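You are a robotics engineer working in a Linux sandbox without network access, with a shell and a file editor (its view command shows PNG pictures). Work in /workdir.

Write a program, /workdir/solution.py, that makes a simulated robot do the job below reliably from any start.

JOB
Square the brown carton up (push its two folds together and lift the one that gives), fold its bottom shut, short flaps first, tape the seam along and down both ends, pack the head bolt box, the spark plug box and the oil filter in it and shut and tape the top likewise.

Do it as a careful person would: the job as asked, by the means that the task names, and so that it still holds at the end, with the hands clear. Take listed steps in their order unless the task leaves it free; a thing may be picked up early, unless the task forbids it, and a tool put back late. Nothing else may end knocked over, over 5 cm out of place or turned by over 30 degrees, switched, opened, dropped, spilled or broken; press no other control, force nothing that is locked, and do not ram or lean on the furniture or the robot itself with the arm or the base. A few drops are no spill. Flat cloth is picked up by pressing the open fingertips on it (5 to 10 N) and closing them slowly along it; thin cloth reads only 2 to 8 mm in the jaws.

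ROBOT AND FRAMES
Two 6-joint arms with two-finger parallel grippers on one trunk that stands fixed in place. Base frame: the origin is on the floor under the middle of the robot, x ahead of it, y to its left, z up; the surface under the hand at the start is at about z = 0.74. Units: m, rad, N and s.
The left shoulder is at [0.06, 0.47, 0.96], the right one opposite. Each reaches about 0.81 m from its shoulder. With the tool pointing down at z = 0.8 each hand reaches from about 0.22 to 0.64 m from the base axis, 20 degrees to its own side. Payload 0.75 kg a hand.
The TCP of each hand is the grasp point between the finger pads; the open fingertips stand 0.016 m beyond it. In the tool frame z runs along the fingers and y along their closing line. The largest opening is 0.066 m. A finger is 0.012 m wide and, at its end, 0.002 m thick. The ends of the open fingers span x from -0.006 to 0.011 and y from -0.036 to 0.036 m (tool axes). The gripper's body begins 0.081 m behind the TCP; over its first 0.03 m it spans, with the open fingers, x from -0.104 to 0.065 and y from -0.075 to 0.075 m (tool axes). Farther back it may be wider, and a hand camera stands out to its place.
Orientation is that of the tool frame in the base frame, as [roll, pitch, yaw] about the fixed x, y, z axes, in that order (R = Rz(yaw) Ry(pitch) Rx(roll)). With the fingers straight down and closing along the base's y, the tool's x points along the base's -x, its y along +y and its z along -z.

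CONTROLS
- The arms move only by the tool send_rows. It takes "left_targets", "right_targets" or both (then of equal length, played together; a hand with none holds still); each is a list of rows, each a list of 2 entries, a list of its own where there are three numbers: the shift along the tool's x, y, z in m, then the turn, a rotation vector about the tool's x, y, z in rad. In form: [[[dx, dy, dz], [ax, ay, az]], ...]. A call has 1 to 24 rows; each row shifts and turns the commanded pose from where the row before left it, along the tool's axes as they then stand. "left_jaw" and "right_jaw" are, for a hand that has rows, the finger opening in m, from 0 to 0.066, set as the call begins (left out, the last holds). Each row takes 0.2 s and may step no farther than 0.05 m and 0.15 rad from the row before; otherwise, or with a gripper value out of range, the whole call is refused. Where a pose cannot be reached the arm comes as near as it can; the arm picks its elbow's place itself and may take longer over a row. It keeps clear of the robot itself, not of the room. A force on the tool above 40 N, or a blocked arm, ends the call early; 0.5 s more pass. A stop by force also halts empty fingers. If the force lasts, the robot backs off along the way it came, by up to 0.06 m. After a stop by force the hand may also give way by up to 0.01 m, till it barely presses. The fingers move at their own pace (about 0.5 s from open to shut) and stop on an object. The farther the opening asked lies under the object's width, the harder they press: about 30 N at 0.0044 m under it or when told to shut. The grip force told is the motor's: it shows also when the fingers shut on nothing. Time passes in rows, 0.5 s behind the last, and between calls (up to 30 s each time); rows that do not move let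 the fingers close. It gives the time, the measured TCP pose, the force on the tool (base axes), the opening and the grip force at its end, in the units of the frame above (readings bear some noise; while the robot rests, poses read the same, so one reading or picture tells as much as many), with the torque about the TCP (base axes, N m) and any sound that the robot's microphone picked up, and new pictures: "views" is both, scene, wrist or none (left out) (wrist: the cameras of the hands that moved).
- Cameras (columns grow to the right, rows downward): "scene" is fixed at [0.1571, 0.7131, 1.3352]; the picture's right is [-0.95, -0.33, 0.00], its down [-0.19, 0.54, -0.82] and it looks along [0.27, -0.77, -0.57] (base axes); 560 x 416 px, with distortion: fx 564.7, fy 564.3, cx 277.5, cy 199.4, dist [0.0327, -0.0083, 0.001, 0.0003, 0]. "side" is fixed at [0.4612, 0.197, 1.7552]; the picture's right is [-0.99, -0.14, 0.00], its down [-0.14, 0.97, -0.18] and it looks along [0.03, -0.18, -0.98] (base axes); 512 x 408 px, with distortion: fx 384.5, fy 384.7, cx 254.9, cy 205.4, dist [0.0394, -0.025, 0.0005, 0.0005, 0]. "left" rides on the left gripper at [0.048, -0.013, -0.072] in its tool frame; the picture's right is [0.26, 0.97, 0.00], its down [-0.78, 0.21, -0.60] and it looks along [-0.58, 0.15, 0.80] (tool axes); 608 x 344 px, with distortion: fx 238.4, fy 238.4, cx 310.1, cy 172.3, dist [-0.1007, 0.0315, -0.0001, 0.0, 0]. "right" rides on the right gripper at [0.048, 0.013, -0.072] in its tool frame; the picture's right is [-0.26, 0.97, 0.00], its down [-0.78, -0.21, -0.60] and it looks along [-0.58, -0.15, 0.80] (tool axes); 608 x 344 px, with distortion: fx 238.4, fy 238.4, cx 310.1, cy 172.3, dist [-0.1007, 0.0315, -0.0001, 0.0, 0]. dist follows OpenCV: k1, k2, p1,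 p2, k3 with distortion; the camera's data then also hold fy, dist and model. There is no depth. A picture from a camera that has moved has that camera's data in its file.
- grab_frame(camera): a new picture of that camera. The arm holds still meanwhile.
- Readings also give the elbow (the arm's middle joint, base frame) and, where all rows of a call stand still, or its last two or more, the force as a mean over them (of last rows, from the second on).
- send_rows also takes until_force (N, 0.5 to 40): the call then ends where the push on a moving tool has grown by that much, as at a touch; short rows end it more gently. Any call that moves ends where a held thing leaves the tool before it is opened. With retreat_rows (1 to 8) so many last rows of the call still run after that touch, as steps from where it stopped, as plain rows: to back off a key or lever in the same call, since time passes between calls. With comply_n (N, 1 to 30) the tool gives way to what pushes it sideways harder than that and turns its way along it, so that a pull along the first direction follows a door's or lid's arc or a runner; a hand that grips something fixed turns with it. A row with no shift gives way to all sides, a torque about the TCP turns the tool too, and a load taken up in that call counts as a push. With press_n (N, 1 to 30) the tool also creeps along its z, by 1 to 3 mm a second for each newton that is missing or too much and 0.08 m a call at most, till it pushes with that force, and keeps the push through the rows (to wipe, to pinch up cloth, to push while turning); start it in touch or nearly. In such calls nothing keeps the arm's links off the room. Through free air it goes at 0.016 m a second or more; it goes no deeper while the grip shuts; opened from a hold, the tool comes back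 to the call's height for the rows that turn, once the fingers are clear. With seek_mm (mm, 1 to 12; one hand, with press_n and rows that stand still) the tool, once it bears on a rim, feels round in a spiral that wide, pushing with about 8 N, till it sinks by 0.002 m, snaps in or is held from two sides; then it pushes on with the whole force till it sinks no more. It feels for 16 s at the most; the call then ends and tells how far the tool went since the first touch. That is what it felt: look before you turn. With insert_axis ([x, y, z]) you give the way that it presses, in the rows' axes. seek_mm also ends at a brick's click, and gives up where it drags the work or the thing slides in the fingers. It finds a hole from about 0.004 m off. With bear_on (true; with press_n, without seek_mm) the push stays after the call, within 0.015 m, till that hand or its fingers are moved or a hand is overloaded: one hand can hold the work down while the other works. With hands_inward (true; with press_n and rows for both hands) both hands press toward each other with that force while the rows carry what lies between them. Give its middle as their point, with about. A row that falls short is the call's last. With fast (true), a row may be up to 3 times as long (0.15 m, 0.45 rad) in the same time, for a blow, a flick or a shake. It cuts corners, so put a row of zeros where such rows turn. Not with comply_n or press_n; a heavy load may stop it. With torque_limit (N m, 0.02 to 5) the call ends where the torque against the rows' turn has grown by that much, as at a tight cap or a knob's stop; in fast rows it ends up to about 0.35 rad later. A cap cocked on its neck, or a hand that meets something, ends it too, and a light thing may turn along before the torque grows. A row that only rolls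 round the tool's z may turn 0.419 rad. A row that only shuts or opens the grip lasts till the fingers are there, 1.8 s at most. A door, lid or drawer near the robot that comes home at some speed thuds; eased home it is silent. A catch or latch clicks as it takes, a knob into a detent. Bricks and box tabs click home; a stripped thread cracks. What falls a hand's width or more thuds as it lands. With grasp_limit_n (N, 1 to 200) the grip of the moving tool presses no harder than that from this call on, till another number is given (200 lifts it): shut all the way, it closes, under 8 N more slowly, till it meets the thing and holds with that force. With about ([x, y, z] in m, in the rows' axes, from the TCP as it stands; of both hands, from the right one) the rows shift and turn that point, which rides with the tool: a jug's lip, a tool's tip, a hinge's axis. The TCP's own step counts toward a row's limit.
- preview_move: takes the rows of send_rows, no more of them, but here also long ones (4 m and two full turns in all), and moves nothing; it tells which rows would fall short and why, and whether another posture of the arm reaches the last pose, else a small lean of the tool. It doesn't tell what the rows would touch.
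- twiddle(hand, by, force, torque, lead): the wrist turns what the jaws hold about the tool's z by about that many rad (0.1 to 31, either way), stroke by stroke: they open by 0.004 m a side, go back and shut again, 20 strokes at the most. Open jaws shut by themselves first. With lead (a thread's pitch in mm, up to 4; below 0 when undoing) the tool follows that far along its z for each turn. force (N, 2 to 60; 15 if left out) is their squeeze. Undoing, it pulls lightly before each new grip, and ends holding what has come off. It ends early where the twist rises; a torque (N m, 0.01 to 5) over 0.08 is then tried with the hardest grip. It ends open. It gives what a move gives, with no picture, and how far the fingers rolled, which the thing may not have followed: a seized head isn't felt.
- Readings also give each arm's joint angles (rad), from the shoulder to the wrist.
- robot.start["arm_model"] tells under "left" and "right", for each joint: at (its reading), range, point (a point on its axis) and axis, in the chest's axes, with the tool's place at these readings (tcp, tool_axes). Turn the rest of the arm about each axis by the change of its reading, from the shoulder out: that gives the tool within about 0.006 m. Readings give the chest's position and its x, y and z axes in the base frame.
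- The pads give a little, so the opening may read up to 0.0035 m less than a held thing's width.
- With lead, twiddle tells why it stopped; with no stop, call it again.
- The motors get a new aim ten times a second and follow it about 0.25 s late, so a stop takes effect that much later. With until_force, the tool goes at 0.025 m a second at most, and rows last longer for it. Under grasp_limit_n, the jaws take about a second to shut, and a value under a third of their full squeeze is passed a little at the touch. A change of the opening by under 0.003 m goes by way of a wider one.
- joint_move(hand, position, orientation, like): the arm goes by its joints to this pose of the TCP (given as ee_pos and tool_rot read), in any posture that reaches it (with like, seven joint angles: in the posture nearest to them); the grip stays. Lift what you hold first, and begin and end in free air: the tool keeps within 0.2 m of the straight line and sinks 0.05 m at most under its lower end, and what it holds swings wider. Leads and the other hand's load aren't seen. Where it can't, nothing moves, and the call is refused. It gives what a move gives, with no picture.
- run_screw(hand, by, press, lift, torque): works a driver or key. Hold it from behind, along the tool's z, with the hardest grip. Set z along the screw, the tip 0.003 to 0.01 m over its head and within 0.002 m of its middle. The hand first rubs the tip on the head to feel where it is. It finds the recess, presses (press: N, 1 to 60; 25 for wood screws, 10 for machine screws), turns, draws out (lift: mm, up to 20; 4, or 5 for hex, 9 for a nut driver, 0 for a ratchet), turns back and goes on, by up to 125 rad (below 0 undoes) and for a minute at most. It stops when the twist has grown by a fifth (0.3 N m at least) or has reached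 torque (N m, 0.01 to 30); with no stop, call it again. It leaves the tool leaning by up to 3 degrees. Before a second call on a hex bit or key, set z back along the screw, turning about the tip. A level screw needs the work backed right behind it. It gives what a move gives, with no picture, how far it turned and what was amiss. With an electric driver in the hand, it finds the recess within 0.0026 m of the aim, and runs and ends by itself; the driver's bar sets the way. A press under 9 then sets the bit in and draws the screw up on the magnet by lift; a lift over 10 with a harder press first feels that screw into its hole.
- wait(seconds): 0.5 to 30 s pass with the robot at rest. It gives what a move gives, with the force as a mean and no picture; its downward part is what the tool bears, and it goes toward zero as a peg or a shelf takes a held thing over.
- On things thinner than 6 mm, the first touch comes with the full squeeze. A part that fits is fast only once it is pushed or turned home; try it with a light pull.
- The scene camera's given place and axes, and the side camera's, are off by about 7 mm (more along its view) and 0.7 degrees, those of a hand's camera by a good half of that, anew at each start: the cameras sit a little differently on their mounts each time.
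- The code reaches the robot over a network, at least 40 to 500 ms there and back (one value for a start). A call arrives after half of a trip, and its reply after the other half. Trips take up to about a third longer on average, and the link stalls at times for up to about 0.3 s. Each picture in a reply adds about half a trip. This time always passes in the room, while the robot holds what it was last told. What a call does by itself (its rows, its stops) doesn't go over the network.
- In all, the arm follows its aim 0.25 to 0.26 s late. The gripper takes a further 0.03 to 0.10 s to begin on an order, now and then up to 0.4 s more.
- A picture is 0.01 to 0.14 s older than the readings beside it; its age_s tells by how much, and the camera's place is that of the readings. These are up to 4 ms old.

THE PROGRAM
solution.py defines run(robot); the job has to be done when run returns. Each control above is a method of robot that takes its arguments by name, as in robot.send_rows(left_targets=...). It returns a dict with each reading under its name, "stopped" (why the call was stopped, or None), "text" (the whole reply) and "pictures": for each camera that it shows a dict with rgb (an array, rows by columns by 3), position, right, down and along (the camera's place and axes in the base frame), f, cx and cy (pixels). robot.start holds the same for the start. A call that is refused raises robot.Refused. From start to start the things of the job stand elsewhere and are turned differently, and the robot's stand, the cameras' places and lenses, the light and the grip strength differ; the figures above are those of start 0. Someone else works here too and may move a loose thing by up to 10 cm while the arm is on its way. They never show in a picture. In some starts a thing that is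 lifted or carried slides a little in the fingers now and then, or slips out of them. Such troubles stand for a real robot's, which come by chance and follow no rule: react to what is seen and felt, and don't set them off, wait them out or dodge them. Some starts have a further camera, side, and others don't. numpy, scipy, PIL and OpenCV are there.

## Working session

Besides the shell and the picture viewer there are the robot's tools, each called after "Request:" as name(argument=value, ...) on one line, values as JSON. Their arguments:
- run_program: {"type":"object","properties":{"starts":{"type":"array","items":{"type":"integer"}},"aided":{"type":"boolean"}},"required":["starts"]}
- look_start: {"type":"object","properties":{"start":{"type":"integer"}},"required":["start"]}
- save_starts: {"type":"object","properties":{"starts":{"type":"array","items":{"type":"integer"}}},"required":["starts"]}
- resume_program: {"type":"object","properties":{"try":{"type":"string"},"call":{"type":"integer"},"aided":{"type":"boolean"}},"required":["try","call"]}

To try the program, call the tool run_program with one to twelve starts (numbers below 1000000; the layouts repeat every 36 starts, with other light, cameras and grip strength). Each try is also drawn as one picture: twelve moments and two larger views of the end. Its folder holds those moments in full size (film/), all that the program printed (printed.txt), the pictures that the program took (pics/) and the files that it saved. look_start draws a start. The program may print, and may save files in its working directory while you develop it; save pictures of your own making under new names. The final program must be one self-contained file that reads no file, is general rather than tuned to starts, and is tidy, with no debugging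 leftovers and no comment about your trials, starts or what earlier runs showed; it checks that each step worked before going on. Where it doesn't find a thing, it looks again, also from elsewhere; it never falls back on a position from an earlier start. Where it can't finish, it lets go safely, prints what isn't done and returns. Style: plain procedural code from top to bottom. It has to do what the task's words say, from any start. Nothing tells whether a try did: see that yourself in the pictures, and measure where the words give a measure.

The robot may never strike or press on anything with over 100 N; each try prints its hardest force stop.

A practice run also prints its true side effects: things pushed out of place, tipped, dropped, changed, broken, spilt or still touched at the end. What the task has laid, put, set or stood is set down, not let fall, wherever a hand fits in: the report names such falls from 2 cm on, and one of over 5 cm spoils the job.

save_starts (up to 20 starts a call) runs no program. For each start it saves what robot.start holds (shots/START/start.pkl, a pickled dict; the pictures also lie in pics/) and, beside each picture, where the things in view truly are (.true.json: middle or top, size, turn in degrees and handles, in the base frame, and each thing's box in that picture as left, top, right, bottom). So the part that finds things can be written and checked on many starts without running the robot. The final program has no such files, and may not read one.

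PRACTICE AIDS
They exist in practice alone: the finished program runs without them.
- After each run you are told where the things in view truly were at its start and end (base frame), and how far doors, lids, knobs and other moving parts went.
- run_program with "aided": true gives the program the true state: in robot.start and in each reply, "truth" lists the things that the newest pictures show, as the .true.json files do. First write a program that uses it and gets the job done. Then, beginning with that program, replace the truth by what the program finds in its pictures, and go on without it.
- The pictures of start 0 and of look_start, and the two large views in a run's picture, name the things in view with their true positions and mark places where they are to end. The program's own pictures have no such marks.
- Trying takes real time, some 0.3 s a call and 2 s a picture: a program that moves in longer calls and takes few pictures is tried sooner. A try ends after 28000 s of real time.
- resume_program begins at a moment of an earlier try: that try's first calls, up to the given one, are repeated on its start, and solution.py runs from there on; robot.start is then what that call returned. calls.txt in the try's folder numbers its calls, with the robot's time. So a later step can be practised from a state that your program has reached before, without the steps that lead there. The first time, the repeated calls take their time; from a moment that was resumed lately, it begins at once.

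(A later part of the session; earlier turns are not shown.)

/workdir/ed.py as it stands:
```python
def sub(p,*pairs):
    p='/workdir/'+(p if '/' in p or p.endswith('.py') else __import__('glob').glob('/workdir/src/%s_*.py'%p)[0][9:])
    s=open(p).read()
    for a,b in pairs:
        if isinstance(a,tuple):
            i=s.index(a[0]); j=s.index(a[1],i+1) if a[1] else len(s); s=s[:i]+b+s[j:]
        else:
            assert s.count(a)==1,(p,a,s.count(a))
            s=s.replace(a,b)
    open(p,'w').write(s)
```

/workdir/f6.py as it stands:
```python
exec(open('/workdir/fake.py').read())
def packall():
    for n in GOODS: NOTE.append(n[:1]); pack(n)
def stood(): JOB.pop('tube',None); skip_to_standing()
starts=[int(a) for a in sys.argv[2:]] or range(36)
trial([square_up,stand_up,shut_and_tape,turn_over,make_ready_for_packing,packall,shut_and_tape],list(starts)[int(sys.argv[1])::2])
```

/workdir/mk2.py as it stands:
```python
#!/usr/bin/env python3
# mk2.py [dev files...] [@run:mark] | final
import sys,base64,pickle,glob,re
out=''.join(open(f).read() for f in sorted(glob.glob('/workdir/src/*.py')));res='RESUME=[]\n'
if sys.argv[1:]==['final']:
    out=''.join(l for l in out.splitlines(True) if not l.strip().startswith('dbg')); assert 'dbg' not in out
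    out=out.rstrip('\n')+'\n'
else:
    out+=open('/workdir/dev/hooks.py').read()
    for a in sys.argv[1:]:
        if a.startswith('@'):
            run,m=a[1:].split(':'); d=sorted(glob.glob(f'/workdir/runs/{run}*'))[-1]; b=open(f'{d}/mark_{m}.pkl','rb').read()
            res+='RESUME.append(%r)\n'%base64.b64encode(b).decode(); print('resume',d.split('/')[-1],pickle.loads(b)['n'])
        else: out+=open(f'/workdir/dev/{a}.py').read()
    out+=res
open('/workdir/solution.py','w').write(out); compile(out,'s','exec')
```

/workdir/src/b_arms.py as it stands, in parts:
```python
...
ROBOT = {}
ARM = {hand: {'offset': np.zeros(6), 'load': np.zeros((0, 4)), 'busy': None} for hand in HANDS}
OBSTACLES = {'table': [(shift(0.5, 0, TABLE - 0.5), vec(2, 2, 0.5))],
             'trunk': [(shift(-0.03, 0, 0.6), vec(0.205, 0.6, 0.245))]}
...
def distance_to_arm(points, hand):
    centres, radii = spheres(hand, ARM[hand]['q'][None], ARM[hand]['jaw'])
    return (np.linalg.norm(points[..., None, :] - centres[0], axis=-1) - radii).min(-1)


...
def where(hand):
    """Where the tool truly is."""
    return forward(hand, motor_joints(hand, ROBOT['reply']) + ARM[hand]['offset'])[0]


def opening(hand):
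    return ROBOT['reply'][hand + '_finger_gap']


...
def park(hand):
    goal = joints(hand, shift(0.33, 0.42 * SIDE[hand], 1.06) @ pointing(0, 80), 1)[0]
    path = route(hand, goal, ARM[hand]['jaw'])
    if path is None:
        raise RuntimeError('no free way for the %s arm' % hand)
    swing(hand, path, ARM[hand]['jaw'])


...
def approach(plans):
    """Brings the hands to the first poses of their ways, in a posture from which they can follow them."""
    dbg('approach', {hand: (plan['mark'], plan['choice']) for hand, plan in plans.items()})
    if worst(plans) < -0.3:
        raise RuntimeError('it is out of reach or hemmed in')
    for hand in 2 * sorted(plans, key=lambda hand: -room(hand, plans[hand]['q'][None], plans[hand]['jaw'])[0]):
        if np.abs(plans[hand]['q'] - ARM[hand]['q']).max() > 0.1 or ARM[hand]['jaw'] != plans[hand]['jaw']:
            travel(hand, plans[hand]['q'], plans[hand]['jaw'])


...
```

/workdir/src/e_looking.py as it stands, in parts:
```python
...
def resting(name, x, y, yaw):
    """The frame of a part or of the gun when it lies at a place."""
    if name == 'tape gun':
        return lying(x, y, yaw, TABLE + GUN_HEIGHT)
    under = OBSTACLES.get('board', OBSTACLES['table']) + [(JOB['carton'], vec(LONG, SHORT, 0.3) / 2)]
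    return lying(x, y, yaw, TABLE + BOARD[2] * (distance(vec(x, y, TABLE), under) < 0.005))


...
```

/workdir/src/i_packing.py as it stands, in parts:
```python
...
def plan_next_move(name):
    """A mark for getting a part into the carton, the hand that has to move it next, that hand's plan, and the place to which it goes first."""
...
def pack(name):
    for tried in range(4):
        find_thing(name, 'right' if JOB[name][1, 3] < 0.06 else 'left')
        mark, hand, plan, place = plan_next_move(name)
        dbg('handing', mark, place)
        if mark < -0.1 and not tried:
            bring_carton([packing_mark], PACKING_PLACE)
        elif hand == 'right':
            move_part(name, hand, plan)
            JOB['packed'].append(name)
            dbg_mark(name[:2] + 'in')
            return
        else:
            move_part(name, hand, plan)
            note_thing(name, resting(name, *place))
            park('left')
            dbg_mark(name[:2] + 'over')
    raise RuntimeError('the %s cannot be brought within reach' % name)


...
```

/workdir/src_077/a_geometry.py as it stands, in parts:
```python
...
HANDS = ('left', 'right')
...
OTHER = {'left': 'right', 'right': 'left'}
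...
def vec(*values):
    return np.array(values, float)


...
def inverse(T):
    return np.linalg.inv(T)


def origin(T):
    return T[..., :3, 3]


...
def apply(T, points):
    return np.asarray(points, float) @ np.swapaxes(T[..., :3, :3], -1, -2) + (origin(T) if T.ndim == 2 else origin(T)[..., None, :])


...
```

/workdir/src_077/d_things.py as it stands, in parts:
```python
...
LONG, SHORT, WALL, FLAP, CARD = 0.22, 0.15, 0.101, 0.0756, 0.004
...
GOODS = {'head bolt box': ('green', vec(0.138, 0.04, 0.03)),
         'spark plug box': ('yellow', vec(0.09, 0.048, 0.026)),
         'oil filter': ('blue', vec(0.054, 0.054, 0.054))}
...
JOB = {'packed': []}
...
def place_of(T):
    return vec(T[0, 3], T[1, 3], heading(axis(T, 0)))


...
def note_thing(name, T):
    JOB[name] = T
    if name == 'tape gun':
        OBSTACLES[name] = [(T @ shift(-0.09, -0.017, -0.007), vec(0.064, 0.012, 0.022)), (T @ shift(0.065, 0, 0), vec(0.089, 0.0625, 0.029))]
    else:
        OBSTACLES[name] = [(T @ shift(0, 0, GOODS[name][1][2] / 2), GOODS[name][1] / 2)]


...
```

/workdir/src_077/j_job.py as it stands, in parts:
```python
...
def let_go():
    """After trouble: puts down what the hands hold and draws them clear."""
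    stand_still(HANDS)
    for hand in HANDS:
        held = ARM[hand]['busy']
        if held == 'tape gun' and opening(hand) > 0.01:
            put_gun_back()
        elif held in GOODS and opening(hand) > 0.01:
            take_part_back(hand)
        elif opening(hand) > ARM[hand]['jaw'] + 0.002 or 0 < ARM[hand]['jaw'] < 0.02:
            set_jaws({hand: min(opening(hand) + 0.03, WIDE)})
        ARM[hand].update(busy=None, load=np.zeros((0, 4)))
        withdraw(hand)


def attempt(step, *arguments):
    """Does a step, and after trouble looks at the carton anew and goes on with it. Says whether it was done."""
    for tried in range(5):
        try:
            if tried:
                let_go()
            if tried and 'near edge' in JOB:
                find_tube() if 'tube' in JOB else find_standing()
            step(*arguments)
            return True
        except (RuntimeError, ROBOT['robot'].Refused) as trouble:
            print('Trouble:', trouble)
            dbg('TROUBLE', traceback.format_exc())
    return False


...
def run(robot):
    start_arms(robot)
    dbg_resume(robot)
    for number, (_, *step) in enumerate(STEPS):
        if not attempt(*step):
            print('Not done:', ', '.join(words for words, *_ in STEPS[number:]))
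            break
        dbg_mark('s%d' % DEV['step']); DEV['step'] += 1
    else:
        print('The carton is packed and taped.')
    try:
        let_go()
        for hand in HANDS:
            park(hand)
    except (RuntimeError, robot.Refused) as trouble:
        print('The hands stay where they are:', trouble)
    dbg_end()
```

```bash
cd /workdir && cat src/h_tape.py
```

```text
# ---------------------------------------------------------------- taping
#
# The gun is taken from above by its handle. As it is lifted it swings in the fingers, until it hangs at an angle to them.

GUN_SPHERES = np.array([[-0.13, -0.017, 0, 0.02], [-0.05, -0.017, 0, 0.02], [0.036, 0.01, 0, 0.052], [0.1, -0.01, 0, 0.033], [0.1415, -0.05, 0, 0.02]])
HANGING = vec(37, 0, 0, 0, 0, 0)
SAG = vec(0, 0, -4.5, 0, 0, 0)


def gun_in_hand(figures):
    """The gun's frame in the tool frame, by its swing, its other two turns and its shift."""
    return (shift(figures[3:] + 0.012 * EZ) @ turn('y', figures[0] - 90) @ turn('x', 180 + figures[1]) @ turn('z', figures[2])
            @ shift(0.002 * EZ - GRIP))


def note_held_gun(figures):
    JOB['held'] = np.array(figures, float)
    ARM['right']['load'] = np.column_stack([apply(gun_in_hand(figures), GUN_SPHERES[:, :3]), GUN_SPHERES[:, 3]])


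def gun_tilting_way(T, skew, drag, hanging):
    """Down to the handle, and up along an arc round the gun's head, which is first dragged some way toward the robot."""
    tilts = np.r_[0, 0, np.arange(0, 64, 7), 63]
    head = vec(0.154, GRIP[1], -GUN_HEIGHT)
    grips = origin(shift(head - np.outer(drag * np.minimum(tilts / 30, 1), EX)) @ turn('y', tilts) @ shift(GRIP - head))
    above = 0.01 + np.r_[0.1, 0.045, np.zeros(10), 0.04]
    return T @ shift(grips + np.outer(above, EZ)) @ turn('y', (hanging - 27) * tilts / 63) @ pointing(skew, 90, 180)


def roller_way(T, stations, held):
    """The tool's poses for the roller's stations.

    A station is how far the roller is past the carton's middle, its height over the lid, how far the gun leans forward,
    and the forces along the seam and downward (N), for which the soft arm is sent farther.
    """
    along, height, lean, push, bear = np.array(stations, float).T

    def tool(lean):
        return T @ shift(-along, 0, LID + height) @ turn('y', 90 - lean) @ turn('x', 90) @ shift(-ROLLER) @ inverse(gun_in_hand(held))

    moment = -push * (0.2355 * cos(lean) + 0.033 * sin(lean)) - bear * (0.2355 * sin(lean) - 0.033 * cos(lean))
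    return at(origin(tool(lean)) - np.outer(0.004 * push, axis(T, 0)) - np.outer(0.0022 * bear, EZ), tool(lean + 11.5 * moment))


ROLLING = END_WALL + ROLLER_RADIUS
HOVER = (-0.165, -0.04, -12, 0, 0)
SEAM = [HOVER, (-ROLLING, -0.065, -12, 3.5, 0), (-ROLLING, 0, -12, 3.5, 0), (-0.06, ROLLER_RADIUS, 10, 1, 3.5), (0, ROLLER_RADIUS, 30, 1, 3.5),
        (0.1, ROLLER_RADIUS, 45, 1, 3.5), (0.14, -0.005, 58, 0, 0), (0.12, -0.05, 58, 0, 0), (0.16, -0.05, 58, 0, 0), (0.13, 0.08, 25, 0, 0)]


def hold_down_way(T, along, across, slant, dip, heights):
    return fingertip(T @ shift(along, across, LID + 0.005 + np.array(heights)) @ pointing(slant, dip))


def straddle_way(T):
    """The open fingertips press both long flaps shut."""
    return hold_down_way(T, -0.03, 0, -15, 45, (0.09, 0.055, 0.002, -0.04))


def aside_way(T):
    """The fingertips hold the carton by the edge of its far flap, out of the gun's way."""
    return hold_down_way(T, 0, 0.066, -43, 35, (0.02, -0.05))


def taping_mark(T):
    note_held_gun(HANGING)
    mark = rate('right', roller_way(T, SEAM, HANGING), 0.02, ('table',), ('carton', 'tape gun'))[0]
    ARM['right']['load'] = np.zeros((0, 4))
    return min(mark, rate('left', np.concatenate([straddle_way(T)[:3], aside_way(T)]), WIDE, (), ('carton',))[0])


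def turning_way(lifted, hover, way_round):
    """From where the gun was lifted to the carton's end, turning about the upright so that it swings no further."""
    azimuths = heading(axis(lifted, 1)), heading(axis(hover, 1))
    total = (azimuths[1] - azimuths[0]) % 360 - 360 * way_round
    level = subdivide({'right': [lifted, at(origin(hover), turn('z', -total) @ hover)]}, 0.02, 0.05)['right']
    return at(origin(level), turn('z', np.linspace(0, total, len(level))) @ level)


def take_gun():
    """Picks the gun up and brings it to the carton's near end."""
    last_seen = JOB['tape gun']
    find_thing('tape gun', 'right')
    if 'gun home' not in JOB or np.linalg.norm(origin(JOB['tape gun']) - origin(last_seen)) > 0.03:
        JOB['gun home'] = JOB['tape gun']
    hover = roller_way(JOB['carton'], [HOVER], HANGING)[0]

    def way_of(skew, drag, way_round):
        lifting = gun_tilting_way(JOB['tape gun'], skew, drag, HANGING[0])
        return np.concatenate([lifting, turning_way(lifting[-1], hover, way_round)[1:]])

    options = [(abs(skew) / 30 + drag, skew, drag, way_round) for skew in range(-12, 13, 3) for drag in (0.02, 0.07, 0.12, 0.17) for way_round in (0, 1)]
    plans = {'right': best('right', way_of, options, 0.05, ('table',), ('tape gun',))}
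    approach(plans)
    check_thing('tape gun', 'right')
    glide(part_of(plans, 1, 2), 0.02)
    glide(part_of(plans, 2, 3), 0.01)
    settle('right')
    set_jaws({'right': 0})
    wait(1)
    dbg_gun('gripped')
    if abs(opening('right') - 0.0216) > 0.004:
        raise RuntimeError('the handle of the gun is not in the fingers')
    del OBSTACLES['tape gun']
    note_held_gun(HANGING)
    ARM['right']['busy'] = 'tape gun'
    glide(part_of(plans, 3, 13), 0.025)
    glide(part_of(plans, 13), 0.025)
    settle('right')
    dbg_gun('hover')


def put_gun_back():
    """Sets the gun's head down where it lay, and lowers the handle in an arc."""
    measure_held_gun()
    along, beside, height = roller_place()
    if along > -0.16 and abs(beside) < 0.06:
        stations = [(along, max(height, 0.06), 20, 0, 0), (HOVER[0], 0.05, 15, 0, 0)] if along > -0.11 else [HOVER]
        glide({'right': roller_way(JOB['carton'], stations, JOB['held'])}, 0.02)

    def way_of(skew, drag, way_round):
        lifting = gun_tilting_way(JOB['gun home'] @ turn('z', skew), 0, drag, JOB['held'][0])
        return np.concatenate([lifting, turning_way(lifting[-1], aim('right'), way_round)[1:]])[::-1]

    crowding = {skew: max(0.06 - clearance(apply(JOB['gun home'] @ turn('z', skew), GUN_SPHERES[:, :3]), ()), 0) for skew in range(-15, 16, 3)}
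    options = [(abs(skew) / 25 + 20 * crowding[skew] + 3 * drag, skew, drag, way_round)
               for skew in crowding for drag in (0, 0.04, 0.08, 0.12, 0.17) for way_round in (0, 1)]
    plan = best('right', way_of, options, 0.05, ('table',))
    dbg('lowering', plan['mark'], plan['choice'])
    glide({'right': plan['way'][:-12]}, 0.025)
    measure_held_gun()
    way = way_of(*plan['choice'])
    glide({'right': way[-13:-12]}, 0.01)
    press({'right': way[-12:-2]}, 0.012)
    settle('right')
    dbg_gun('down')
    set_jaws({'right': 0.05})
    ARM['right'].update(busy=None, load=np.zeros((0, 4)))
    note_thing('tape gun', JOB['gun home'] @ turn('z', plan['choice'][0]))
    glide({'right': way[-2:]}, 0.02)
    find_thing('tape gun', 'right')
    dbg('gun left', place_of(inverse(JOB['gun home']) @ JOB['tape gun']))


def held_gun_shape(figures):
    T = where('right') @ gun_in_hand(figures)
    return [('red', block(T @ shift(-0.0885, -0.017, 0.001), vec(0.0645, 0.0105, 0.0155))),
            ('orange', drum(T @ shift(ROLL), (0.052, 0.052), (-0.022, 0.026)))]


def measure_held_gun(*views):
    """Sees how the gun hangs in the fingers. Says whether that could be seen."""
    views = [*views, take('scene'), take('right')]
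    results = []
    for swing_by in (0, 14, -14, 28, -28):
        if max((share for _, _, share in results), default=0) < 0.55:
            results.append(fit(held_gun_shape, views, JOB['held'] + vec(swing_by, 0, 0, 0, 0, 0), (10, 3, 2, 0.008, 0.001, 0.008), (30, 16, 8, 4, 3)))
    figures, doubt, share = max(results, key=lambda result: result[2])
    dbg('HELD', figures * vec(1, 1, 1, 1000, 1000, 1000), doubt * vec(1, 1, 1, 1000, 1000, 1000), share, len(results)); dbg_save('held')
    if share > 0.55:
        note_held_gun(figures)
    return share > 0.55


def roller_place():
    """How far the roller is past the carton's middle, beside its seam and over its lid."""
    return apply(inverse(JOB['carton']) @ where('right') @ gun_in_hand(JOB['held']), ROLLER) * vec(-1, 1, 1) - LID * EZ


def roll(*stations, step=0.005):
    """Takes the roller through stations and steers it toward the seam. Says whether the tape was heard."""
    text = press({'right': roller_way(JOB['carton'] @ shift(0, JOB['steer'], 0), stations, JOB['held'])}, step)
    JOB['steer'] = np.clip(JOB['steer'] - 0.5 * roller_place()[1], -0.025, 0.025)
    dbg_gun(np.array(stations[-1]) * vec(1000, 1000, 1, 1, 1))
    return any(line.startswith('heard') and ('rip' in line or 'snap' in line) for line in text.split('\n'))


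def hold_flaps_shut():
    T = JOB['carton']
    way = straddle_way(T)
    mark, q = rate('left', np.concatenate([way[:3], aside_way(T)[:1]]), WIDE, (), ('carton',))
    approach({'left': {'mark': mark, 'q': q, 'jaw': WIDE, 'choice': ()}})
    ARM['left']['busy'] = 'carton'
    glide({'left': way[1:2]}, 0.02)
    check_carton('left')
    bear_down('left', way[2:])
    dbg_truth('straddled')


def tape_near_end():
    """Rolls up the near end wall, pushing harder until the tape comes, and over the edge."""
    lean = HOVER[2]
    for push in (3.1, 3.7, 4.4, None):
        if push is None:
            raise RuntimeError('the tape does not stick to the near end')
        roll((-ROLLING - 0.008, -0.068, lean, 0, 0), step=0.01)
        roll((-ROLLING, -0.068, lean, push, 0))
        if roll((-ROLLING, -0.025, lean, push, -1)):
            break
        roll((-ROLLING - 0.008, -0.025, lean, 0, 0), step=0.01)
    roll((-ROLLING, -0.01, lean, push, -1), (-ROLLING, -0.002, lean, push, 0))
    roll((-ROLLING + 0.002, 0.008, -10, 2, 0), (-ROLLING + 0.007, 0.015, -8, 1.5, 0), step=0.003)
    roll((-END_WALL, 0.015, -5, 1.3, 0), (-0.107, ROLLER_RADIUS, -3, 1, 2), step=0.003)
    roll((-0.095, ROLLER_RADIUS, 0, 0.8, 3.5), (-0.06, ROLLER_RADIUS, 10, 0.3, 3.5))


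def tape_top():
    """Rolls along the seam, while the left hand makes way and holds the carton by its far flap."""
    aside = aside_way(JOB['carton'])
    press({'left': [at(origin(aim('left')) * vec(1, 1, 0) + origin(aside[0]) * EZ, aim('left')), aside[0]]}, 0.012, {'left': 0.03})
    bear_down('left', aside[1:])
    heard = [roll((along, ROLLER_RADIUS, lean, push, 3.5), step=0.007) for along, lean, push in ((-0.02, 23, 0.3), (0.02, 33, 1), (0.06, 40, 1), (0.1, 45, 1))]
    if not any(heard):
        raise RuntimeError('the tape does not stick to the seam')


def tape_far_end():
    """Rolls off the far edge, comes back against the wall just under it, rolls down, and tears the tape off."""
    roll((0.113, ROLLER_RADIUS, 50, 1, 2.5))
    note_held_gun(JOB['held'] + SAG)
    pried = JOB['held'][2]
    roll((0.142, 0.004, 58, 0, 0))
    measure_held_gun()
    roll((0.14, -0.022, 58, 0, 0))
    settle('right')
    dbg_gun('settled')
    roll((ROLLING, -0.022, 58, 0, 0))
    JOB['held'][2] = pried
    roll((ROLLING, -0.022, 58, -2.3, 0))
    roll((ROLLING, -0.045, 58, -2.3, 0.5))
    roll((ROLLING, -0.072, 58, -2.3, 0.5))
    roll((0.155, -0.06, 58, 0, 0), step=0.008)
    for height in (0.08, 0.11, 0.14):
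        if roll((0.16, height - 0.07, 45, 0, 0), (0.14, height, 25, 0, 0), step=0.015):
            return


def lay_tape():
    views = []
    while not (views and measure_held_gun(views[-1])):
        if len(views) == 3:
            raise RuntimeError('the gun is not seen in the fingers')
        views.append(look('left', apply(where('right') @ gun_in_hand(JOB['held']), ROLL), 0.3, views, steep=0.1))
    JOB['steer'] = 0
    glide({'right': roller_way(JOB['carton'], [HOVER], JOB['held'])}, 0.01)
    settle('right')
    hold_flaps_shut()
    tape_near_end()
    tape_top()
    tape_far_end()
    lifted = aside_way(JOB['carton'])[0]
    glide({'left': [lifted, shift(0.06 * (EZ - axis(lifted, 2))) @ lifted]}, 0.012)
    ARM['left']['busy'] = None
    note_carton(JOB['carton'], JOB['square'], SHUT, JOB['lower'])


def tape_is_on():
    """Looks whether the tape lies along the whole seam and down both ends."""
    for hand in HANDS:
        end = JOB['carton'] @ turn('z', 90 - 90 * SIDE[hand]) @ shift(-END_WALL, 0, LID)
        strip = np.array([(0, 0, -down) for down in np.arange(0.014, 0.04, 0.005)] + [(along, 0, 0) for along in np.arange(0.014, 0.12, 0.008)])
        views = []
        while len(views) < 3:
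            views.append(look(hand, origin(end), 0.27, views, steep=0, toward=axis(end, 0)))
            values, visible = np.moveaxis([seen_as(views[-1], 'tape', apply(end, strip + vec(0, across, 0))) for across in (-0.05, -0.01, 0.01, 0.05)], 1, 0)
            taped = values[1:3].max(0) - values[[0, 3]].mean(0) > 0.08
            dbg('TAPE', hand, np.round(values[1:3].max(0) - values[[0, 3]].mean(0), 2), values[[0, 3]].mean(), visible.min())
            if (~taped).sum() < 2:
                break
        else:
            return False
    return True


def tape_seam():
    for _ in range(2):
        if JOB['upper'][2:].min() < 40:
            fold_long_flaps()
        bring_carton([taping_mark], TAPING_PLACE)
        dbg_mark('longs%d' % DEV['step'])
        take_gun()
        dbg_mark('gun%d' % DEV['step'])
        lay_tape()
        dbg_mark('tape%d' % DEV['step'])
        put_gun_back()
        find_standing()
        if tape_is_on():
            return
    if JOB['upper'][2:].min() < 80:
        raise RuntimeError('the tape does not hold the flaps')
```

```bash
cd /workdir && cat src/e_looking.py
```

```text
# ---------------------------------------------------------------- finding the things

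AREA = {'left': vec(0.47, 0.17, 0), 'right': vec(0.47, -0.47, 0)}


def viewpoints(hand, target, span):
    """Joint angles at which a hand's camera sees a target from above, clear of its fingers."""
    R = pointing(*np.array(list(product(range(-150, 181, 30), (85, 68, 52, 38), range(0, 360, 45)))).T)
    sight, lens = np.moveaxis(apply(R, [(-0.40, 0.11 * SIDE[hand], 0.91), (0.048, -0.013 * SIDE[hand], -0.072)]), 1, 0)
    T = (shift(target - span * sight - lens) @ R)[sight[:, 2] < -0.6]
    q, margin = [np.concatenate(both) for both in zip(joints(hand, T, 1), joints(hand, T, -1))]
    q = q[margin > 0.15]
    q = q[room(hand, q, WIDE, moving=(OTHER[hand],) * (not ARM[OTHER[hand]]['busy'])) > 0.04]
    return q if len(q) > 12 or span > 0.7 else viewpoints(hand, target, span + 0.05)


def look(hand, target, span, earlier=(), steep=0.5, toward=0 * EZ):
    """Takes a picture of a target from a handy place, unlike those of the earlier views and with nothing in between."""
    q = viewpoints(hand, target, span)
    lens = apply(forward(hand, q)[0], [(0.048, 0, -0.072)])[:, 0]
    sight = unit(target - lens)
    line = lens[:, None] + (target - lens)[:, None] * np.linspace(0, 0.85, 8)[:, None]
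    cost = np.abs(q - ARM[hand]['q']).max(1) + 1.5 * (q[:, 4] * bend_of(hand) < 0) + 8 * steep * (1 + sight[:, 2])
    cost += 40 * np.maximum(0.08 - distance_to_arm(line, OTHER[hand]).min(1), 0)
    cost += 3 * (room(hand, q, WIDE) < 0.04) - 20 * np.minimum(sight @ toward, 0.5)
    if 'carton' in JOB and distance(target, [(JOB['carton'], vec(LONG, SHORT, 0.25) / 2)]) > 0.01:
        cost += 100 * np.maximum(0.04 - distance(line, OBSTACLES['carton']).min(1), 0)
    for view in earlier:
        cost += 15 * np.maximum(sight @ unit(target - origin(eye(view))) - 0.75, 0)
    for k in np.argsort(cost)[:4]:
        try:
            travel(hand, q[k])
            break
        except RuntimeError as trouble:
            print('Taking another viewpoint:', trouble)
    return take(hand)


def tour(hand, target):
    """Six pictures of a target, in postures as unlike as can be."""
    q = viewpoints(hand, target, 0.35)
    q = q[room(hand, q, WIDE) > 0.045]
    traits = np.column_stack([2 * q[:, :3], 0.6 * forward(hand, q)[0][:, :3, :3].reshape(-1, 9), 0.5 * np.sign(q[:, 4])])
    chosen = [np.abs(q - ARM[hand]['q']).sum(1).argmin()]
    while len(chosen) < 6:
        chosen.append(np.linalg.norm(traits[:, None] - traits[chosen], axis=-1).min(1).argmax())
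    views = []
    while chosen:
        k = chosen.pop(np.abs(q[chosen] - ARM[hand]['q']).max(1).argmin())
        try:
            travel(hand, q[k])
        except RuntimeError as trouble:
            print('Leaving out a viewpoint:', trouble)
        views.append(take(hand))
    return views


def calibrate(views, place):
    """Fits the flat carton's place, the arms' joint offsets and the cameras' mounts to the views.

    Takes them into use, and says so, if the pictures agree with them.
    """
    names = HANDS + ('scene',)
    arm = [0.02, 0.02, 0.02, 0.04, 0.04, 0.06] + [0.004] * 3 + [0.007] * 3
    spread = [0.03, 0.03, 5] + arm + arm + [0.001] * 6 + [0.007, 0.007] + [0.012] * 4

    def errors(figures):
        return dict(zip(names, figures[3:].reshape(3, 2, 6)))

    figures, _, share = fit(lambda figures: tube_shape([*figures[:3], 2]), views, np.r_[place, np.zeros(36)], spread, (30, 20, 12, 6, 3, 3),
                            lambda figures: [eye(view, *errors(figures)[view['name']]) for view in views])
    dbg('calibrated', figures[:3], share, figures[3:] * 1000)
    if share < 0.85:
        return False
    for name, (offset, correction) in errors(figures).items():
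        CAMERA[name]['correction'] = correction
        if name in HANDS:
            ARM[name]['offset'] = offset
            take_bearings(name)
            ARM[name]['aim'] = where(name)
    note_tube([*figures[:3], 2])
    return True


def near_edge(view):
    """How far ahead the table begins: at the straight step from dark to bright, not far from the nearest thing on it."""
    nearest = min(block(T, half)[:, 0].min() for name in ('carton', 'board', 'tape gun') for T, half in OBSTACLES[name])
    xs = nearest + np.arange(-0.1, 0.04, 0.003)
    brightness = seen_as(view, 'white', origin(shift(xs[:, None], np.arange(-0.25, 0.3, 0.01), TABLE)))[0]
    steps = np.percentile(brightness[4:] - brightness[:-4], 70, axis=1)
    dbg('EDGE', nearest, xs[2 + steps.argmax()], steps.max())
    return xs[2 + steps.argmax()] + 0.005 if steps.max() > 0.12 else nearest


def survey():
    """Finds the flat carton, calibrates on it, and finds the parts and the tape gun."""
    OBSTACLES['unknown things'] = [(shift(0.45, 0, TABLE), vec(0.3, 0.8, 0.07))]
    note_leaflet(lying(0.58, 0, 0), 3)
    middle = vec(0.43, -0.15, TABLE)
    views = []
    for _ in range(4):
        for hand in HANDS:
            park(hand)
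        scene = take('scene')
        for hand in HANDS:
            views.append(look(hand, middle, 0.45, views))
            park(hand)
        place = search(tube_shape((0, 0, 0, 2)), [scene] + views[-2:], vec(0.43, -0.12, -90), (0.2, 0.24), np.arange(-63, 64, 9), 0.02)
        taken = [scene]
        for hand in HANDS:
            taken += tour(hand, origin(on_its_side(*place, 2)))
            park(hand)
        if calibrate(taken, place):
            break
    else:
        raise RuntimeError('the flat carton was not found')
    beyond = vec(0.72, -0.15, 0)
    taken.append(look('right', beyond + 0.82 * EZ, 0.42, steep=0))
    leaflet = search(leaflet_shape(lying(0, 0, 0)), taken, beyond, (0.18, 0.24), np.arange(-21, 22, 7), 0.02)
    dbg_leaflet(leaflet, taken)
    note_leaflet(lying(*leaflet) @ shift(-0.01, 0, 0), 0.44)
    park('right')
    overview = [scene, look('left', AREA['left'] + TABLE * EZ, 0.42, steep=1)]
    for name in GOODS:
        overview = find_thing(name, 'left', overview)
    bolts, can = origin(JOB['head bolt box']), origin(JOB['oil filter'])
    board = lying(*((bolts + can) / 2)[:2], heading(can - bolts) + 90)
    OBSTACLES['board'] = [(board, BOARD * vec(0.5, 0.53, 1))]
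    find_thing('tape gun', 'right', [scene, look('right', AREA['right'] + TABLE * EZ, 0.4, steep=1)])
    del OBSTACLES['unknown things']
    JOB['near edge'] = near_edge(scene)


def resting(name, x, y, yaw):
    """The frame of a part or of the gun when it lies at a place."""
    if name == 'tape gun':
        return lying(x, y, yaw, TABLE + GUN_HEIGHT)
    under = OBSTACLES.get('board', OBSTACLES['table']) + [(JOB['carton'], vec(LONG, SHORT, 0.3) / 2)]
    return lying(x, y, yaw, TABLE + BOARD[2] * (distance(vec(x, y, TABLE), under) < 0.005))


def thing_shape(name, T):
    return gun_shape(T) if name == 'tape gun' else good_shape(name, T)


def spot_thing(name, views, guess, reach):
    """Where a part or the gun best matches the views, and whether the newest of them show it surely."""
    yaws = np.zeros(1) if name == 'oil filter' else np.arange(-180, 180, 15)
    place = search(thing_shape(name, at(resting(name, *guess)[2, 3] * EZ, np.eye(4))), views, guess, reach, yaws, 0.012)
    height = resting(name, *place)[2, 3]
    place, doubt, share = fit(lambda place: thing_shape(name, lying(*place, height)), [view for view in views if view['name'] in HANDS][-2:],
                              place, (0.01, 0.01, 8), (8, 5, 3))
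    dbg_thing(name, place, doubt, share)
    return place, share > 0.6 and doubt[:2].max() < 0.0012 and (name == 'oil filter' or doubt[2] < 1.5)


def find_thing(name, hand, views=()):
    """Finds a part or the gun in the views at hand, or else by looking closer and all round. Gives the views."""
    views = list(views)
    known = name in JOB
    guess = place = place_of(JOB[name]) if known else AREA[hand]
    for corner in ((0, 0), (0, 0), (0, 0), (-1, -1), (0, 0), (1, 1), (0, 0), (-1, 1), (0, 0), (1, -1), (0, 0)):
        if views:
            place, sure = spot_thing(name, views[-3:], guess, 0.12 if known and len(views) < 3 else 0.28)
            if sure:
                note_thing(name, resting(name, *place))
                return views
        if any(corner):
            views.append(look(hand, vec(*(guess[:2] + 0.1 * vec(*corner)), TABLE), 0.42))
        else:
            views.append(look(hand, vec(*place[:2], TABLE + 0.03), 0.27, [view for view in views[-2:] if view['name'] == hand]))
    raise RuntimeError('the %s was not found' % name)


def check_thing(name, hand):
    """Takes a last look from where the hand is, and objects if a part or the gun has been moved."""
    known, height = place_of(JOB[name]), JOB[name][2, 3]
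    for camera in (hand, 'scene'):
        place, _, share = fit(lambda place: thing_shape(name, lying(*place, height)), [take(camera)], known, (0.004, 0.004, 3), (12, 6, 3))
        dbg('LAST LOOK', name, camera, (place - known) * vec(1000, 1000, 1), share); dbg_save('last')
        if share > (0.33 if camera == hand else 0.6) and np.linalg.norm(place[:2] - known[:2]) < 0.009:
            return
    raise RuntimeError('the %s has been moved' % name)


def scan_flaps(shape_of, views, figures):
    """The figures with the flaps' angles, if they hold any, set one by one to where they cover most card."""
    for k in range(len(figures) - 1, 3, -1):
        tries = [np.r_[figures[:k], angle, figures[k + 1:]] for angle in (figures[k], *range(-75 if k > 5 else 0, 100, 15))]
        figures = max(tries, key=lambda other: cover(shape_of(other), views) - 10 * abs(other[k] - figures[k]))
    return figures


def find_carton(shape_of, guesses, spread):
    """The figures, beginning with x, y and yaw, of the carton's shape, starting from the likeliest of some guesses."""
    views = []
    target = origin(JOB['carton']) + 0.02 * EZ
    for _ in range(4):
        for hand in HANDS:
            if not ARM[hand]['busy']:
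                views.append(look(hand, target, 0.33, views[-3:], steep=0.15))
        latest = views[-2:] + [take('scene')]
        results = [fit(shape_of, latest, guesses[0], spread, (16, 8, 4, 3))]
        results.append(fit(shape_of, latest, scan_flaps(shape_of, latest, results[0][0]), spread, (16, 8, 4, 3)))
        for guess in guesses:
            figures = np.array(guess, float)
            for _ in range(2):
                if max(share for _, _, share in results) < 0.85:
                    place = search(shape_of(np.r_[0, 0, 0, figures[3:]]), latest, np.array(guess[:3]), 0.14, np.arange(-50, 51, 10), 0.02)
                    figures = scan_flaps(shape_of, latest, np.r_[place, figures[3:]])
                    results.append(fit(shape_of, latest, figures, spread, (16, 8, 4, 3)))
        figures, doubt, share = max(results, key=lambda result: result[2])
        dbg_carton(figures, doubt, share, len(results))
        if share > 0.7 and doubt[:2].max() < 0.002:
            return figures
        target[:2] = figures[:2]
    raise RuntimeError('the carton was not found as it should be')


def find_tube():
    x, y, yaw, square = JOB['tube']
    guesses = [(x, y, yaw, angle) for angle in (square, 2, 30, 55, 80)]
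    note_tube(find_carton(tube_shape, guesses, (0.02, 0.02, 6, 15)))


def find_standing():
    lower = JOB['lower']

    def state(figures):
        return standing(*figures[:3], lower), figures[3], figures[4:], lower

    guesses = [np.r_[place_of(JOB['carton']), JOB['square'], JOB['upper'][:2], longs] for longs in (JOB['upper'][2:], (0, 0), (-60, 0))]
    note_carton(*state(find_carton(lambda figures: carton_shape(*state(figures)), guesses, [0.02, 0.02, 6, 5] + [12] * 4)))


def check_carton(*cameras):
    """Takes a last look from where the hands are, and objects if the carton has been moved."""
    views = [take(name) for name in cameras + ('scene',)]
    known = place_of(JOB['carton'])
    about_origin = inverse(lying(*known, 0)) @ JOB['carton']

    def shape_of(place):
        return carton_shape(lying(*place, 0) @ about_origin, JOB['square'], JOB['upper'], JOB['lower'])

    place, _, share = fit(shape_of, views, known, (0.01, 0.01, 4), (14, 6, 4))
    if share < 0.5:
        place = search(shape_of((0, 0, 0)), views, known, 0.12, np.arange(-30, 31, 10), 0.02)
        place, _, share = fit(shape_of, views, place, (0.02, 0.02, 6), (16, 8, 4))
    dbg_check(place - known, share)
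    if share > 0.5 and (np.linalg.norm(place[:2] - known[:2]) > 0.007 or abs(place[2] - known[2]) > 4):
        note_carton(lying(*place, 0) @ about_origin, JOB['square'], JOB['upper'], JOB['lower'])
        raise RuntimeError('the carton has been moved')
```

```bash
cd /workdir && python3 - <<'E'
exec(open('/workdir/ed.py').read())
sub('j',
("""        elif opening(hand) > ARM[hand]['jaw'] + 0.002""","""        elif held in (*GOODS, 'tape gun'):
            print('The %s has slipped out of the fingers.' % held)
            note_thing(held, resting(held, *place_of(where(hand))))
        elif opening(hand) > ARM[hand]['jaw'] + 0.002"""),
("        except (RuntimeError, ROBOT['robot'].Refused) as trouble:\n            print('Trouble:'","        except Exception as trouble:\n            print('Trouble:'"),
("    except (RuntimeError, robot.Refused) as trouble:","    except Exception as trouble:"))
sub('i',
("""        mark, hand, plan, place = plan_next_move(name)
""","""        if (np.abs(apply(inverse(JOB['carton']), origin(JOB[name])))[:2] < vec(LONG, SHORT) / 2).all():
            del OBSTACLES[name]
            JOB['packed'].append(name)
            return
        mark, hand, plan, place = plan_next_move(name)
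"""))
E
./mk2.py; timeout 300 python3 f6.py 0 4 23 21 | cut -c1-20,150-420
```

```text
 4 | drag>0.39,-0.08n53 0.6/0.6 | 1.0/1.0 @0.39,-0.23,-90 m0.7 n30 0.9/1.0 | h >0.36,-0.00,0 0.3 0.2 s >0.34,-0.00,0 0.4 0.3 o >0.34,-0.00,90 1.0 0.3 | @0.41,-0.13,-42 m0.4 n80 0.2/0.3 1.0/0.7 1.0/1.0 1.0 0.5 low0.7,-15,0.00   sim 1169 cpu 41
21 | drag>0.36,-0.1830 0.3/0.6 | 1.0/0.6 @0.39,-0.23,-90 m0.7 n30 0.8/1.0 | h >0.29,0.04,90 1.0 ARMS-2 ARMS-25 ARMS-25 ARMS-27 ARMS-37 ARMS-41 ARMS-41 ARMS-25 0.2 s >0.29,0.01,90 1.0 0.3 o >0.31,0.01,0 0.3 0.3 | @0.41,-0.17,-42 m0.4 n80 0.2/0.3 1.0/1.0 0.9/1.0 1.0 0.8 low0.7,3,0.00   sim 11
```

```bash
cd /workdir && python3 - <<'E'
exec(open('/workdir/ed.py').read())
sub('b',
("""        raise RuntimeError('it is out of reach or hemmed in')
""","""        raise RuntimeError('it is out of reach or hemmed in')
    for idle in set(HANDS) - set(plans):
        if not ARM[idle]['busy'] and distance_to_arm(origin(plans[OTHER[idle]]['way']), idle).min() < 0.24:
            park(idle)
"""))
E
./mk2.py; (timeout 300 python3 f6.py 0 21 0 29 0 33 0 35 & timeout 300 python3 f6.py 0 28 0 30 0 31 0 32 0 34; wait) | grep -E -o '^ ?[0-9]+ |ARMS[-0-9]*|FAIL.*|sim.*' | tr '\n' ' '
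```

```text
28  sim 1192 cpu 43 21  sim 1159 cpu 54 30  sim 1164 cpu 33 29  sim 1141 cpu 61 31  sim 1173 cpu 47 33  sim 1161 cpu 45 32  sim 1137 cpu 48 34  sim 1158 cpu 39 35  sim 1101 cpu 57 
```

Request:
run_program(starts=[39,40,45,38,48,59,37,57,64,36,53,66], aided=true)

```text
start 39: the program ran to its end; ended at 1491 s after 836 calls; force stops 1, the hardest at 40 N; side effects: none; picture: runs/080_start39/film.png
truly, at the start (base frame, m): brown carton middle [0.384, -0.124, 0.742], turned -86.0 degrees; head bolt box middle [0.62, 0.177, 0.763], turned -93.0 degrees; brown carton inside top [0.34, -0.127, 0.818], turned -86.0 degrees; spark plug box middle [0.54, 0.18, 0.761], turned -93.0 degrees; oil filter middle [0.461, 0.184, 0.775], turned -93.0 degrees; brown carton left bottom flap middle [0.297, -0.095, 0.748], turned to 0.0 degrees (shut 90.0, open 0.0); brown carton left wall middle [0.382, -0.089, 0.748], turned to 2.0 degrees (shut 90.0, open 0.0); brown carton front bottom flap middle [0.296, -0.13, 0.742], turned to 0.0 degrees (shut 90.0, open 0.0); brown carton back bottom flap middle [0.306, -0.28, 0.751], turned to 0.0 degrees (shut 90.0, open 0.0); brown carton left top flap middle [0.467, -0.083, 0.748], turned to 0.0 degrees (shut 90.0, open 0.0); brown carton back wall middle [0.395, -0.274, 0.751], turned to 178.0 degrees (shut 90.0, open 0.0); brown carton front top flap middle [0.473, -0.118, 0.742], turned to 0.0 degrees (shut 90.0, open 0.0); brown carton right bottom flap middle [0.313, -0.315, 0.744], turned to -0.0 degrees (shut 90.0, open 0.0); brown carton right wall middle [0.397, -0.309, 0.744], turned to 2.0 degrees (shut 90.0, open 0.0); brown carton back top flap middle [0.483, -0.268, 0.751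], turned to 0.0 degrees (shut 90.0, open 0.0); brown carton right top flap middle [0.482, -0.303, 0.744], turned to -0.0 degrees (shut 90.0, open 0.0)
truly, at the end (base frame, m): brown carton middle [0.413, -0.122, 0.792], turned -40.0 degrees; brown carton back top flap middle [0.344, -0.214, 0.843], turned to 90.4 degrees (shut 90.0, open 0.0); brown carton right top flap middle [0.422, -0.231, 0.834], turned to 98.1 degrees (shut 90.0, open 0.0); brown carton back wall middle [0.319, -0.244, 0.792], turned to 92.0 degrees (shut 90.0, open 0.0); brown carton right wall middle [0.452, -0.255, 0.792], turned to 88.0 degrees (shut 90.0, open 0.0); brown carton front top flap middle [0.389, -0.152, 0.843], turned to 90.4 degrees (shut 90.0, open 0.0); red tape gun middle [0.515, -0.472, 0.769], turned 13.0 degrees; brown carton left top flap middle [0.31, -0.135, 0.837], turned to 92.6 degrees (shut 90.0, open 0.0); brown carton left wall middle [0.28, -0.112, 0.792], turned to 88.0 degrees (shut 90.0, open 0.0)
truly, parts that move: brown carton left bottom flap turns from 90 (shut) to 0 (open) degrees: 0 at the start, 0 to 162.9 on the way, 89.7 at the end; brown carton left wall turns from 90 (shut) to 0 (open) degrees: 2 at the start, 2 to 135 on the way, 88 at the end; brown carton front bottom flap turns from 90 (shut) to 0 (open) degrees: 0 at the start, 0 to 90.6 on the way, 90 at the end; brown carton back bottom flap turns from 90 (shut) to 0 (open) degrees: 0 at the start, 0 to 90.5 on the way, 90 at the end; brown carton left top flap turns from 90 (shut) to 0 (open) degrees: 0 at the start, 0 to 149.4 on the way, 92.6 at the end; brown carton back wall turns from 90 (shut) to 0 (open) degrees: 178 at the start, 45 to 178 on the way, 92 at the end; brown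 carton front top flap turns from 90 (shut) to 0 (open) degrees: 0 at the start, -1.5 to 90.4 on the way, 90.4 at the end; brown carton right bottom flap turns from 90 (shut) to 0 (open) degrees: -0 at the start, -0 to 156.7 on the way, 89.7 at the end
Trouble: a move was cut short: stopped in row 13 (left hand): the force on the tool passed its limit at 40 N (the readings are from after the stop); the commanded pose is now the measured one
The carton is packed and taped.

start 40: the program ran to its end; ended at 2601 s after 1312 calls; force stops 5, the hardest at 40 N; side effects: none; picture: runs/080_start40/film.png
truly, at the start (base frame, m): brown carton middle [0.455, -0.154, 0.742], turned -86.0 degrees; head bolt box middle [0.605, 0.078, 0.763], turned -136.0 degrees; brown carton inside top [0.41, -0.157, 0.818], turned -86.0 degrees; spark plug box middle [0.549, 0.135, 0.761], turned -136.0 degrees; oil filter middle [0.495, 0.192, 0.775], turned -136.0 degrees; brown carton front bottom flap middle [0.366, -0.16, 0.742], turned to 0.0 degrees (shut 90.0, open 0.0); brown carton left bottom flap middle [0.368, -0.124, 0.748], turned to 0.0 degrees (shut 90.0, open 0.0); brown carton back bottom flap middle [0.377, -0.309, 0.751], turned to 0.0 degrees (shut 90.0, open 0.0); brown carton left wall middle [0.452, -0.119, 0.748], turned to 2.0 degrees (shut 90.0, open 0.0); brown carton back wall middle [0.465, -0.303, 0.751], turned to 178.0 degrees (shut 90.0, open 0.0); brown carton right bottom flap middle [0.383, -0.344, 0.744], turned to -0.0 degrees (shut 90.0, open 0.0); brown carton right wall middle [0.468, -0.338, 0.744], turned to 2.0 degrees (shut 90.0, open 0.0); brown carton left top flap middle [0.537, -0.113, 0.748], turned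 to 0.0 degrees (shut 90.0, open 0.0); brown carton front top flap middle [0.543, -0.147, 0.742], turned to 0.0 degrees (shut 90.0, open 0.0); order board middle [0.546, 0.139, 0.749], turned -136.0 degrees; brown carton back top flap middle [0.554, -0.297, 0.751], turned to 0.0 degrees (shut 90.0, open 0.0)
truly, at the end (base frame, m): brown carton middle [0.457, -0.143, 0.792], turned -56.0 degrees; head bolt box middle [0.419, -0.22, 0.762], turned -146.0 degrees; spark plug box middle [0.349, -0.185, 0.759], turned -57.0 degrees; oil filter middle [0.409, -0.165, 0.77], turned 120.0 degrees; brown carton back top flap middle [0.344, -0.214, 0.875], turned to 32.1 degrees (shut 90.0, open 0.0); brown carton right top flap middle [0.434, -0.245, 0.835], turned to 96.0 degrees (shut 90.0, open 0.0); brown carton right wall middle [0.455, -0.277, 0.792], turned to 91.4 degrees (shut 90.0, open 0.0); brown carton back wall middle [0.327, -0.226, 0.792], turned to 88.6 degrees (shut 90.0, open 0.0); red tape gun middle [0.482, -0.474, 0.769], turned -19.0 degrees; brown carton front top flap middle [0.457, -0.143, 0.881], turned to -1.1 degrees (shut 90.0, open 0.0); brown carton left top flap middle [0.35, -0.124, 0.836], turned to 95.4 degrees (shut 90.0, open 0.0); brown carton right bottom flap middle [0.434, -0.245, 0.745], turned to 89.7 degrees (shut 90.0, open 0.0); brown carton back bottom flap middle [0.359, -0.204, 0.742], turned to 90.0 degrees (shut 90.0, open 0.0); brown carton left bottom flap middle [0.35, -0.124, 0.745], turned to 89.7 degrees (shut 90.0, open 0.0)
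truly, parts that move: brown carton front bottom flap turns from 90 (shut) to 0 (open) degrees: 0 at the start, 0 to 90.7 on the way, 90 at the end; brown carton left bottom flap turns from 90 (shut) to 0 (open) degrees: 0 at the start, 0 to 157.2 on the way, 89.7 at the end; brown carton back bottom flap turns from 90 (shut) to 0 (open) degrees: 0 at the start, 0 to 90.7 on the way, 90 at the end; brown carton left wall turns from 90 (shut) to 0 (open) degrees: 2 at the start, 2 to 135 on the way, 91.4 at the end; brown carton back wall turns from 90 (shut) to 0 (open) degrees: 178 at the start, 45 to 178 on the way, 88.6 at the end; brown carton right bottom flap turns from 90 (shut) to 0 (open) degrees: -0 at the start, -0.1 to 162.5 on the way, 89.7 at the end; brown carton right wall turns from 90 (shut) to 0 (open) degrees: 2 at the start, 2 to 135 on the way, 91.4 at the end; brown carton left top flap turns from 90 (shut) to 0 (open) degrees: 0 at the start, 0 to 157.5 on the way, 95.4 at the end
Trouble: a move was cut short: stopped in row 9 (left hand): the force on the tool passed its limit at 40 N (the readings are from after the stop); the commanded pose is now the measured one
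Trouble: a move was cut short: stopped in row 9 (left hand): the force on the tool passed its limit at 40 N (the readings are from after the stop); the commanded pose is now the measured one
Trouble: a move was cut short: stopped in row 9 (left hand): the force on the tool passed its limit at 40 N (the readings are from after the stop); the commanded pose is now the measured one
Trouble: a move was cut short: stopped in row 9 (left hand): the force on the tool passed its limit at 40 N (the readings are from after the stop); the commanded pose is now the measured one
Trouble: a move was cut short: stopped in row 9 (left hand): the force on the tool passed its limit at 40 N (the readings are from after the stop); the commanded pose is now the measured one
Not done: shut and tape its top

start 45: the program ran to its end; ended at 915 s after 502 calls; force stops 2, the hardest at 40 N; side effects: bolt box is still touched; bolt box does not stay where it was left; picture: runs/080_start45/film.png
truly, at the start (base frame, m): brown carton middle [0.497, -0.148, 0.742], turned -76.0 degrees; head bolt box middle [0.641, 0.112, 0.763], turned -167.0 degrees; brown carton inside top [0.454, -0.159, 0.818], turned -76.0 degrees; spark plug box middle [0.623, 0.19, 0.761], turned -167.0 degrees; oil filter middle [0.605, 0.267, 0.775], turned -167.0 degrees; brown carton left bottom flap middle [0.406, -0.135, 0.748], turned to 0.0 degrees (shut 90.0, open 0.0); brown carton front bottom flap middle [0.411, -0.17, 0.742], turned to 0.0 degrees (shut 90.0, open 0.0); brown carton left wall middle [0.488, -0.113, 0.748], turned to 2.0 degrees (shut 90.0, open 0.0); brown carton back bottom flap middle [0.448, -0.315, 0.751], turned to 0.0 degrees (shut 90.0, open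 0.0); brown carton back wall middle [0.534, -0.293, 0.751], turned to 178.0 degrees (shut 90.0, open 0.0); brown carton left top flap middle [0.57, -0.092, 0.748], turned to 0.0 degrees (shut 90.0, open 0.0); brown carton front top flap middle [0.583, -0.125, 0.742], turned to 0.0 degrees (shut 90.0, open 0.0)
truly, at the end (base frame, m): brown carton middle [0.498, -0.248, 0.792], turned -92.0 degrees; head bolt box middle [0.641, 0.113, 0.841], turned 172.0 degrees; brown carton inside top [0.422, -0.246, 0.748], turned -92.0 degrees; spark plug box middle [0.614, 0.2, 0.761], turned -178.0 degrees; oil filter middle [0.605, 0.267, 0.775], turned -167.0 degrees; order board middle [0.622, 0.195, 0.749], turned -167.0 degrees; brown carton right top flap middle [0.417, -0.36, 0.877], turned to -0.0 degrees (shut 90.0, open 0.0); brown carton front top flap middle [0.498, -0.248, 0.881], turned to 0.1 degrees (shut 90.0, open 0.0); brown carton right wall middle [0.417, -0.36, 0.792], turned to 87.5 degrees (shut 90.0, open 0.0); brown carton back top flap middle [0.311, -0.248, 0.861], turned to -62.8 degrees (shut 90.0, open 0.0); brown carton back wall middle [0.345, -0.249, 0.792], turned to 92.5 degrees (shut 90.0, open 0.0); brown carton right bottom flap middle [0.417, -0.322, 0.746], turned to 90.9 degrees (shut 90.0, open 0.0); brown carton left top flap middle [0.425, -0.137, 0.877], turned to -0.0 degrees (shut 90.0, open 0.0); brown carton front bottom flap middle [0.46, -0.247, 0.742], turned to 90.1 degrees (shut 90.0, open 0.0); brown carton back bottom flap middle [0.383, -0.25, 0.742], turned to 90.0 degrees (shut 90.0, open 0.0); red tape gun middle [0.582, -0.464, 0.769], turned 10.0 degrees
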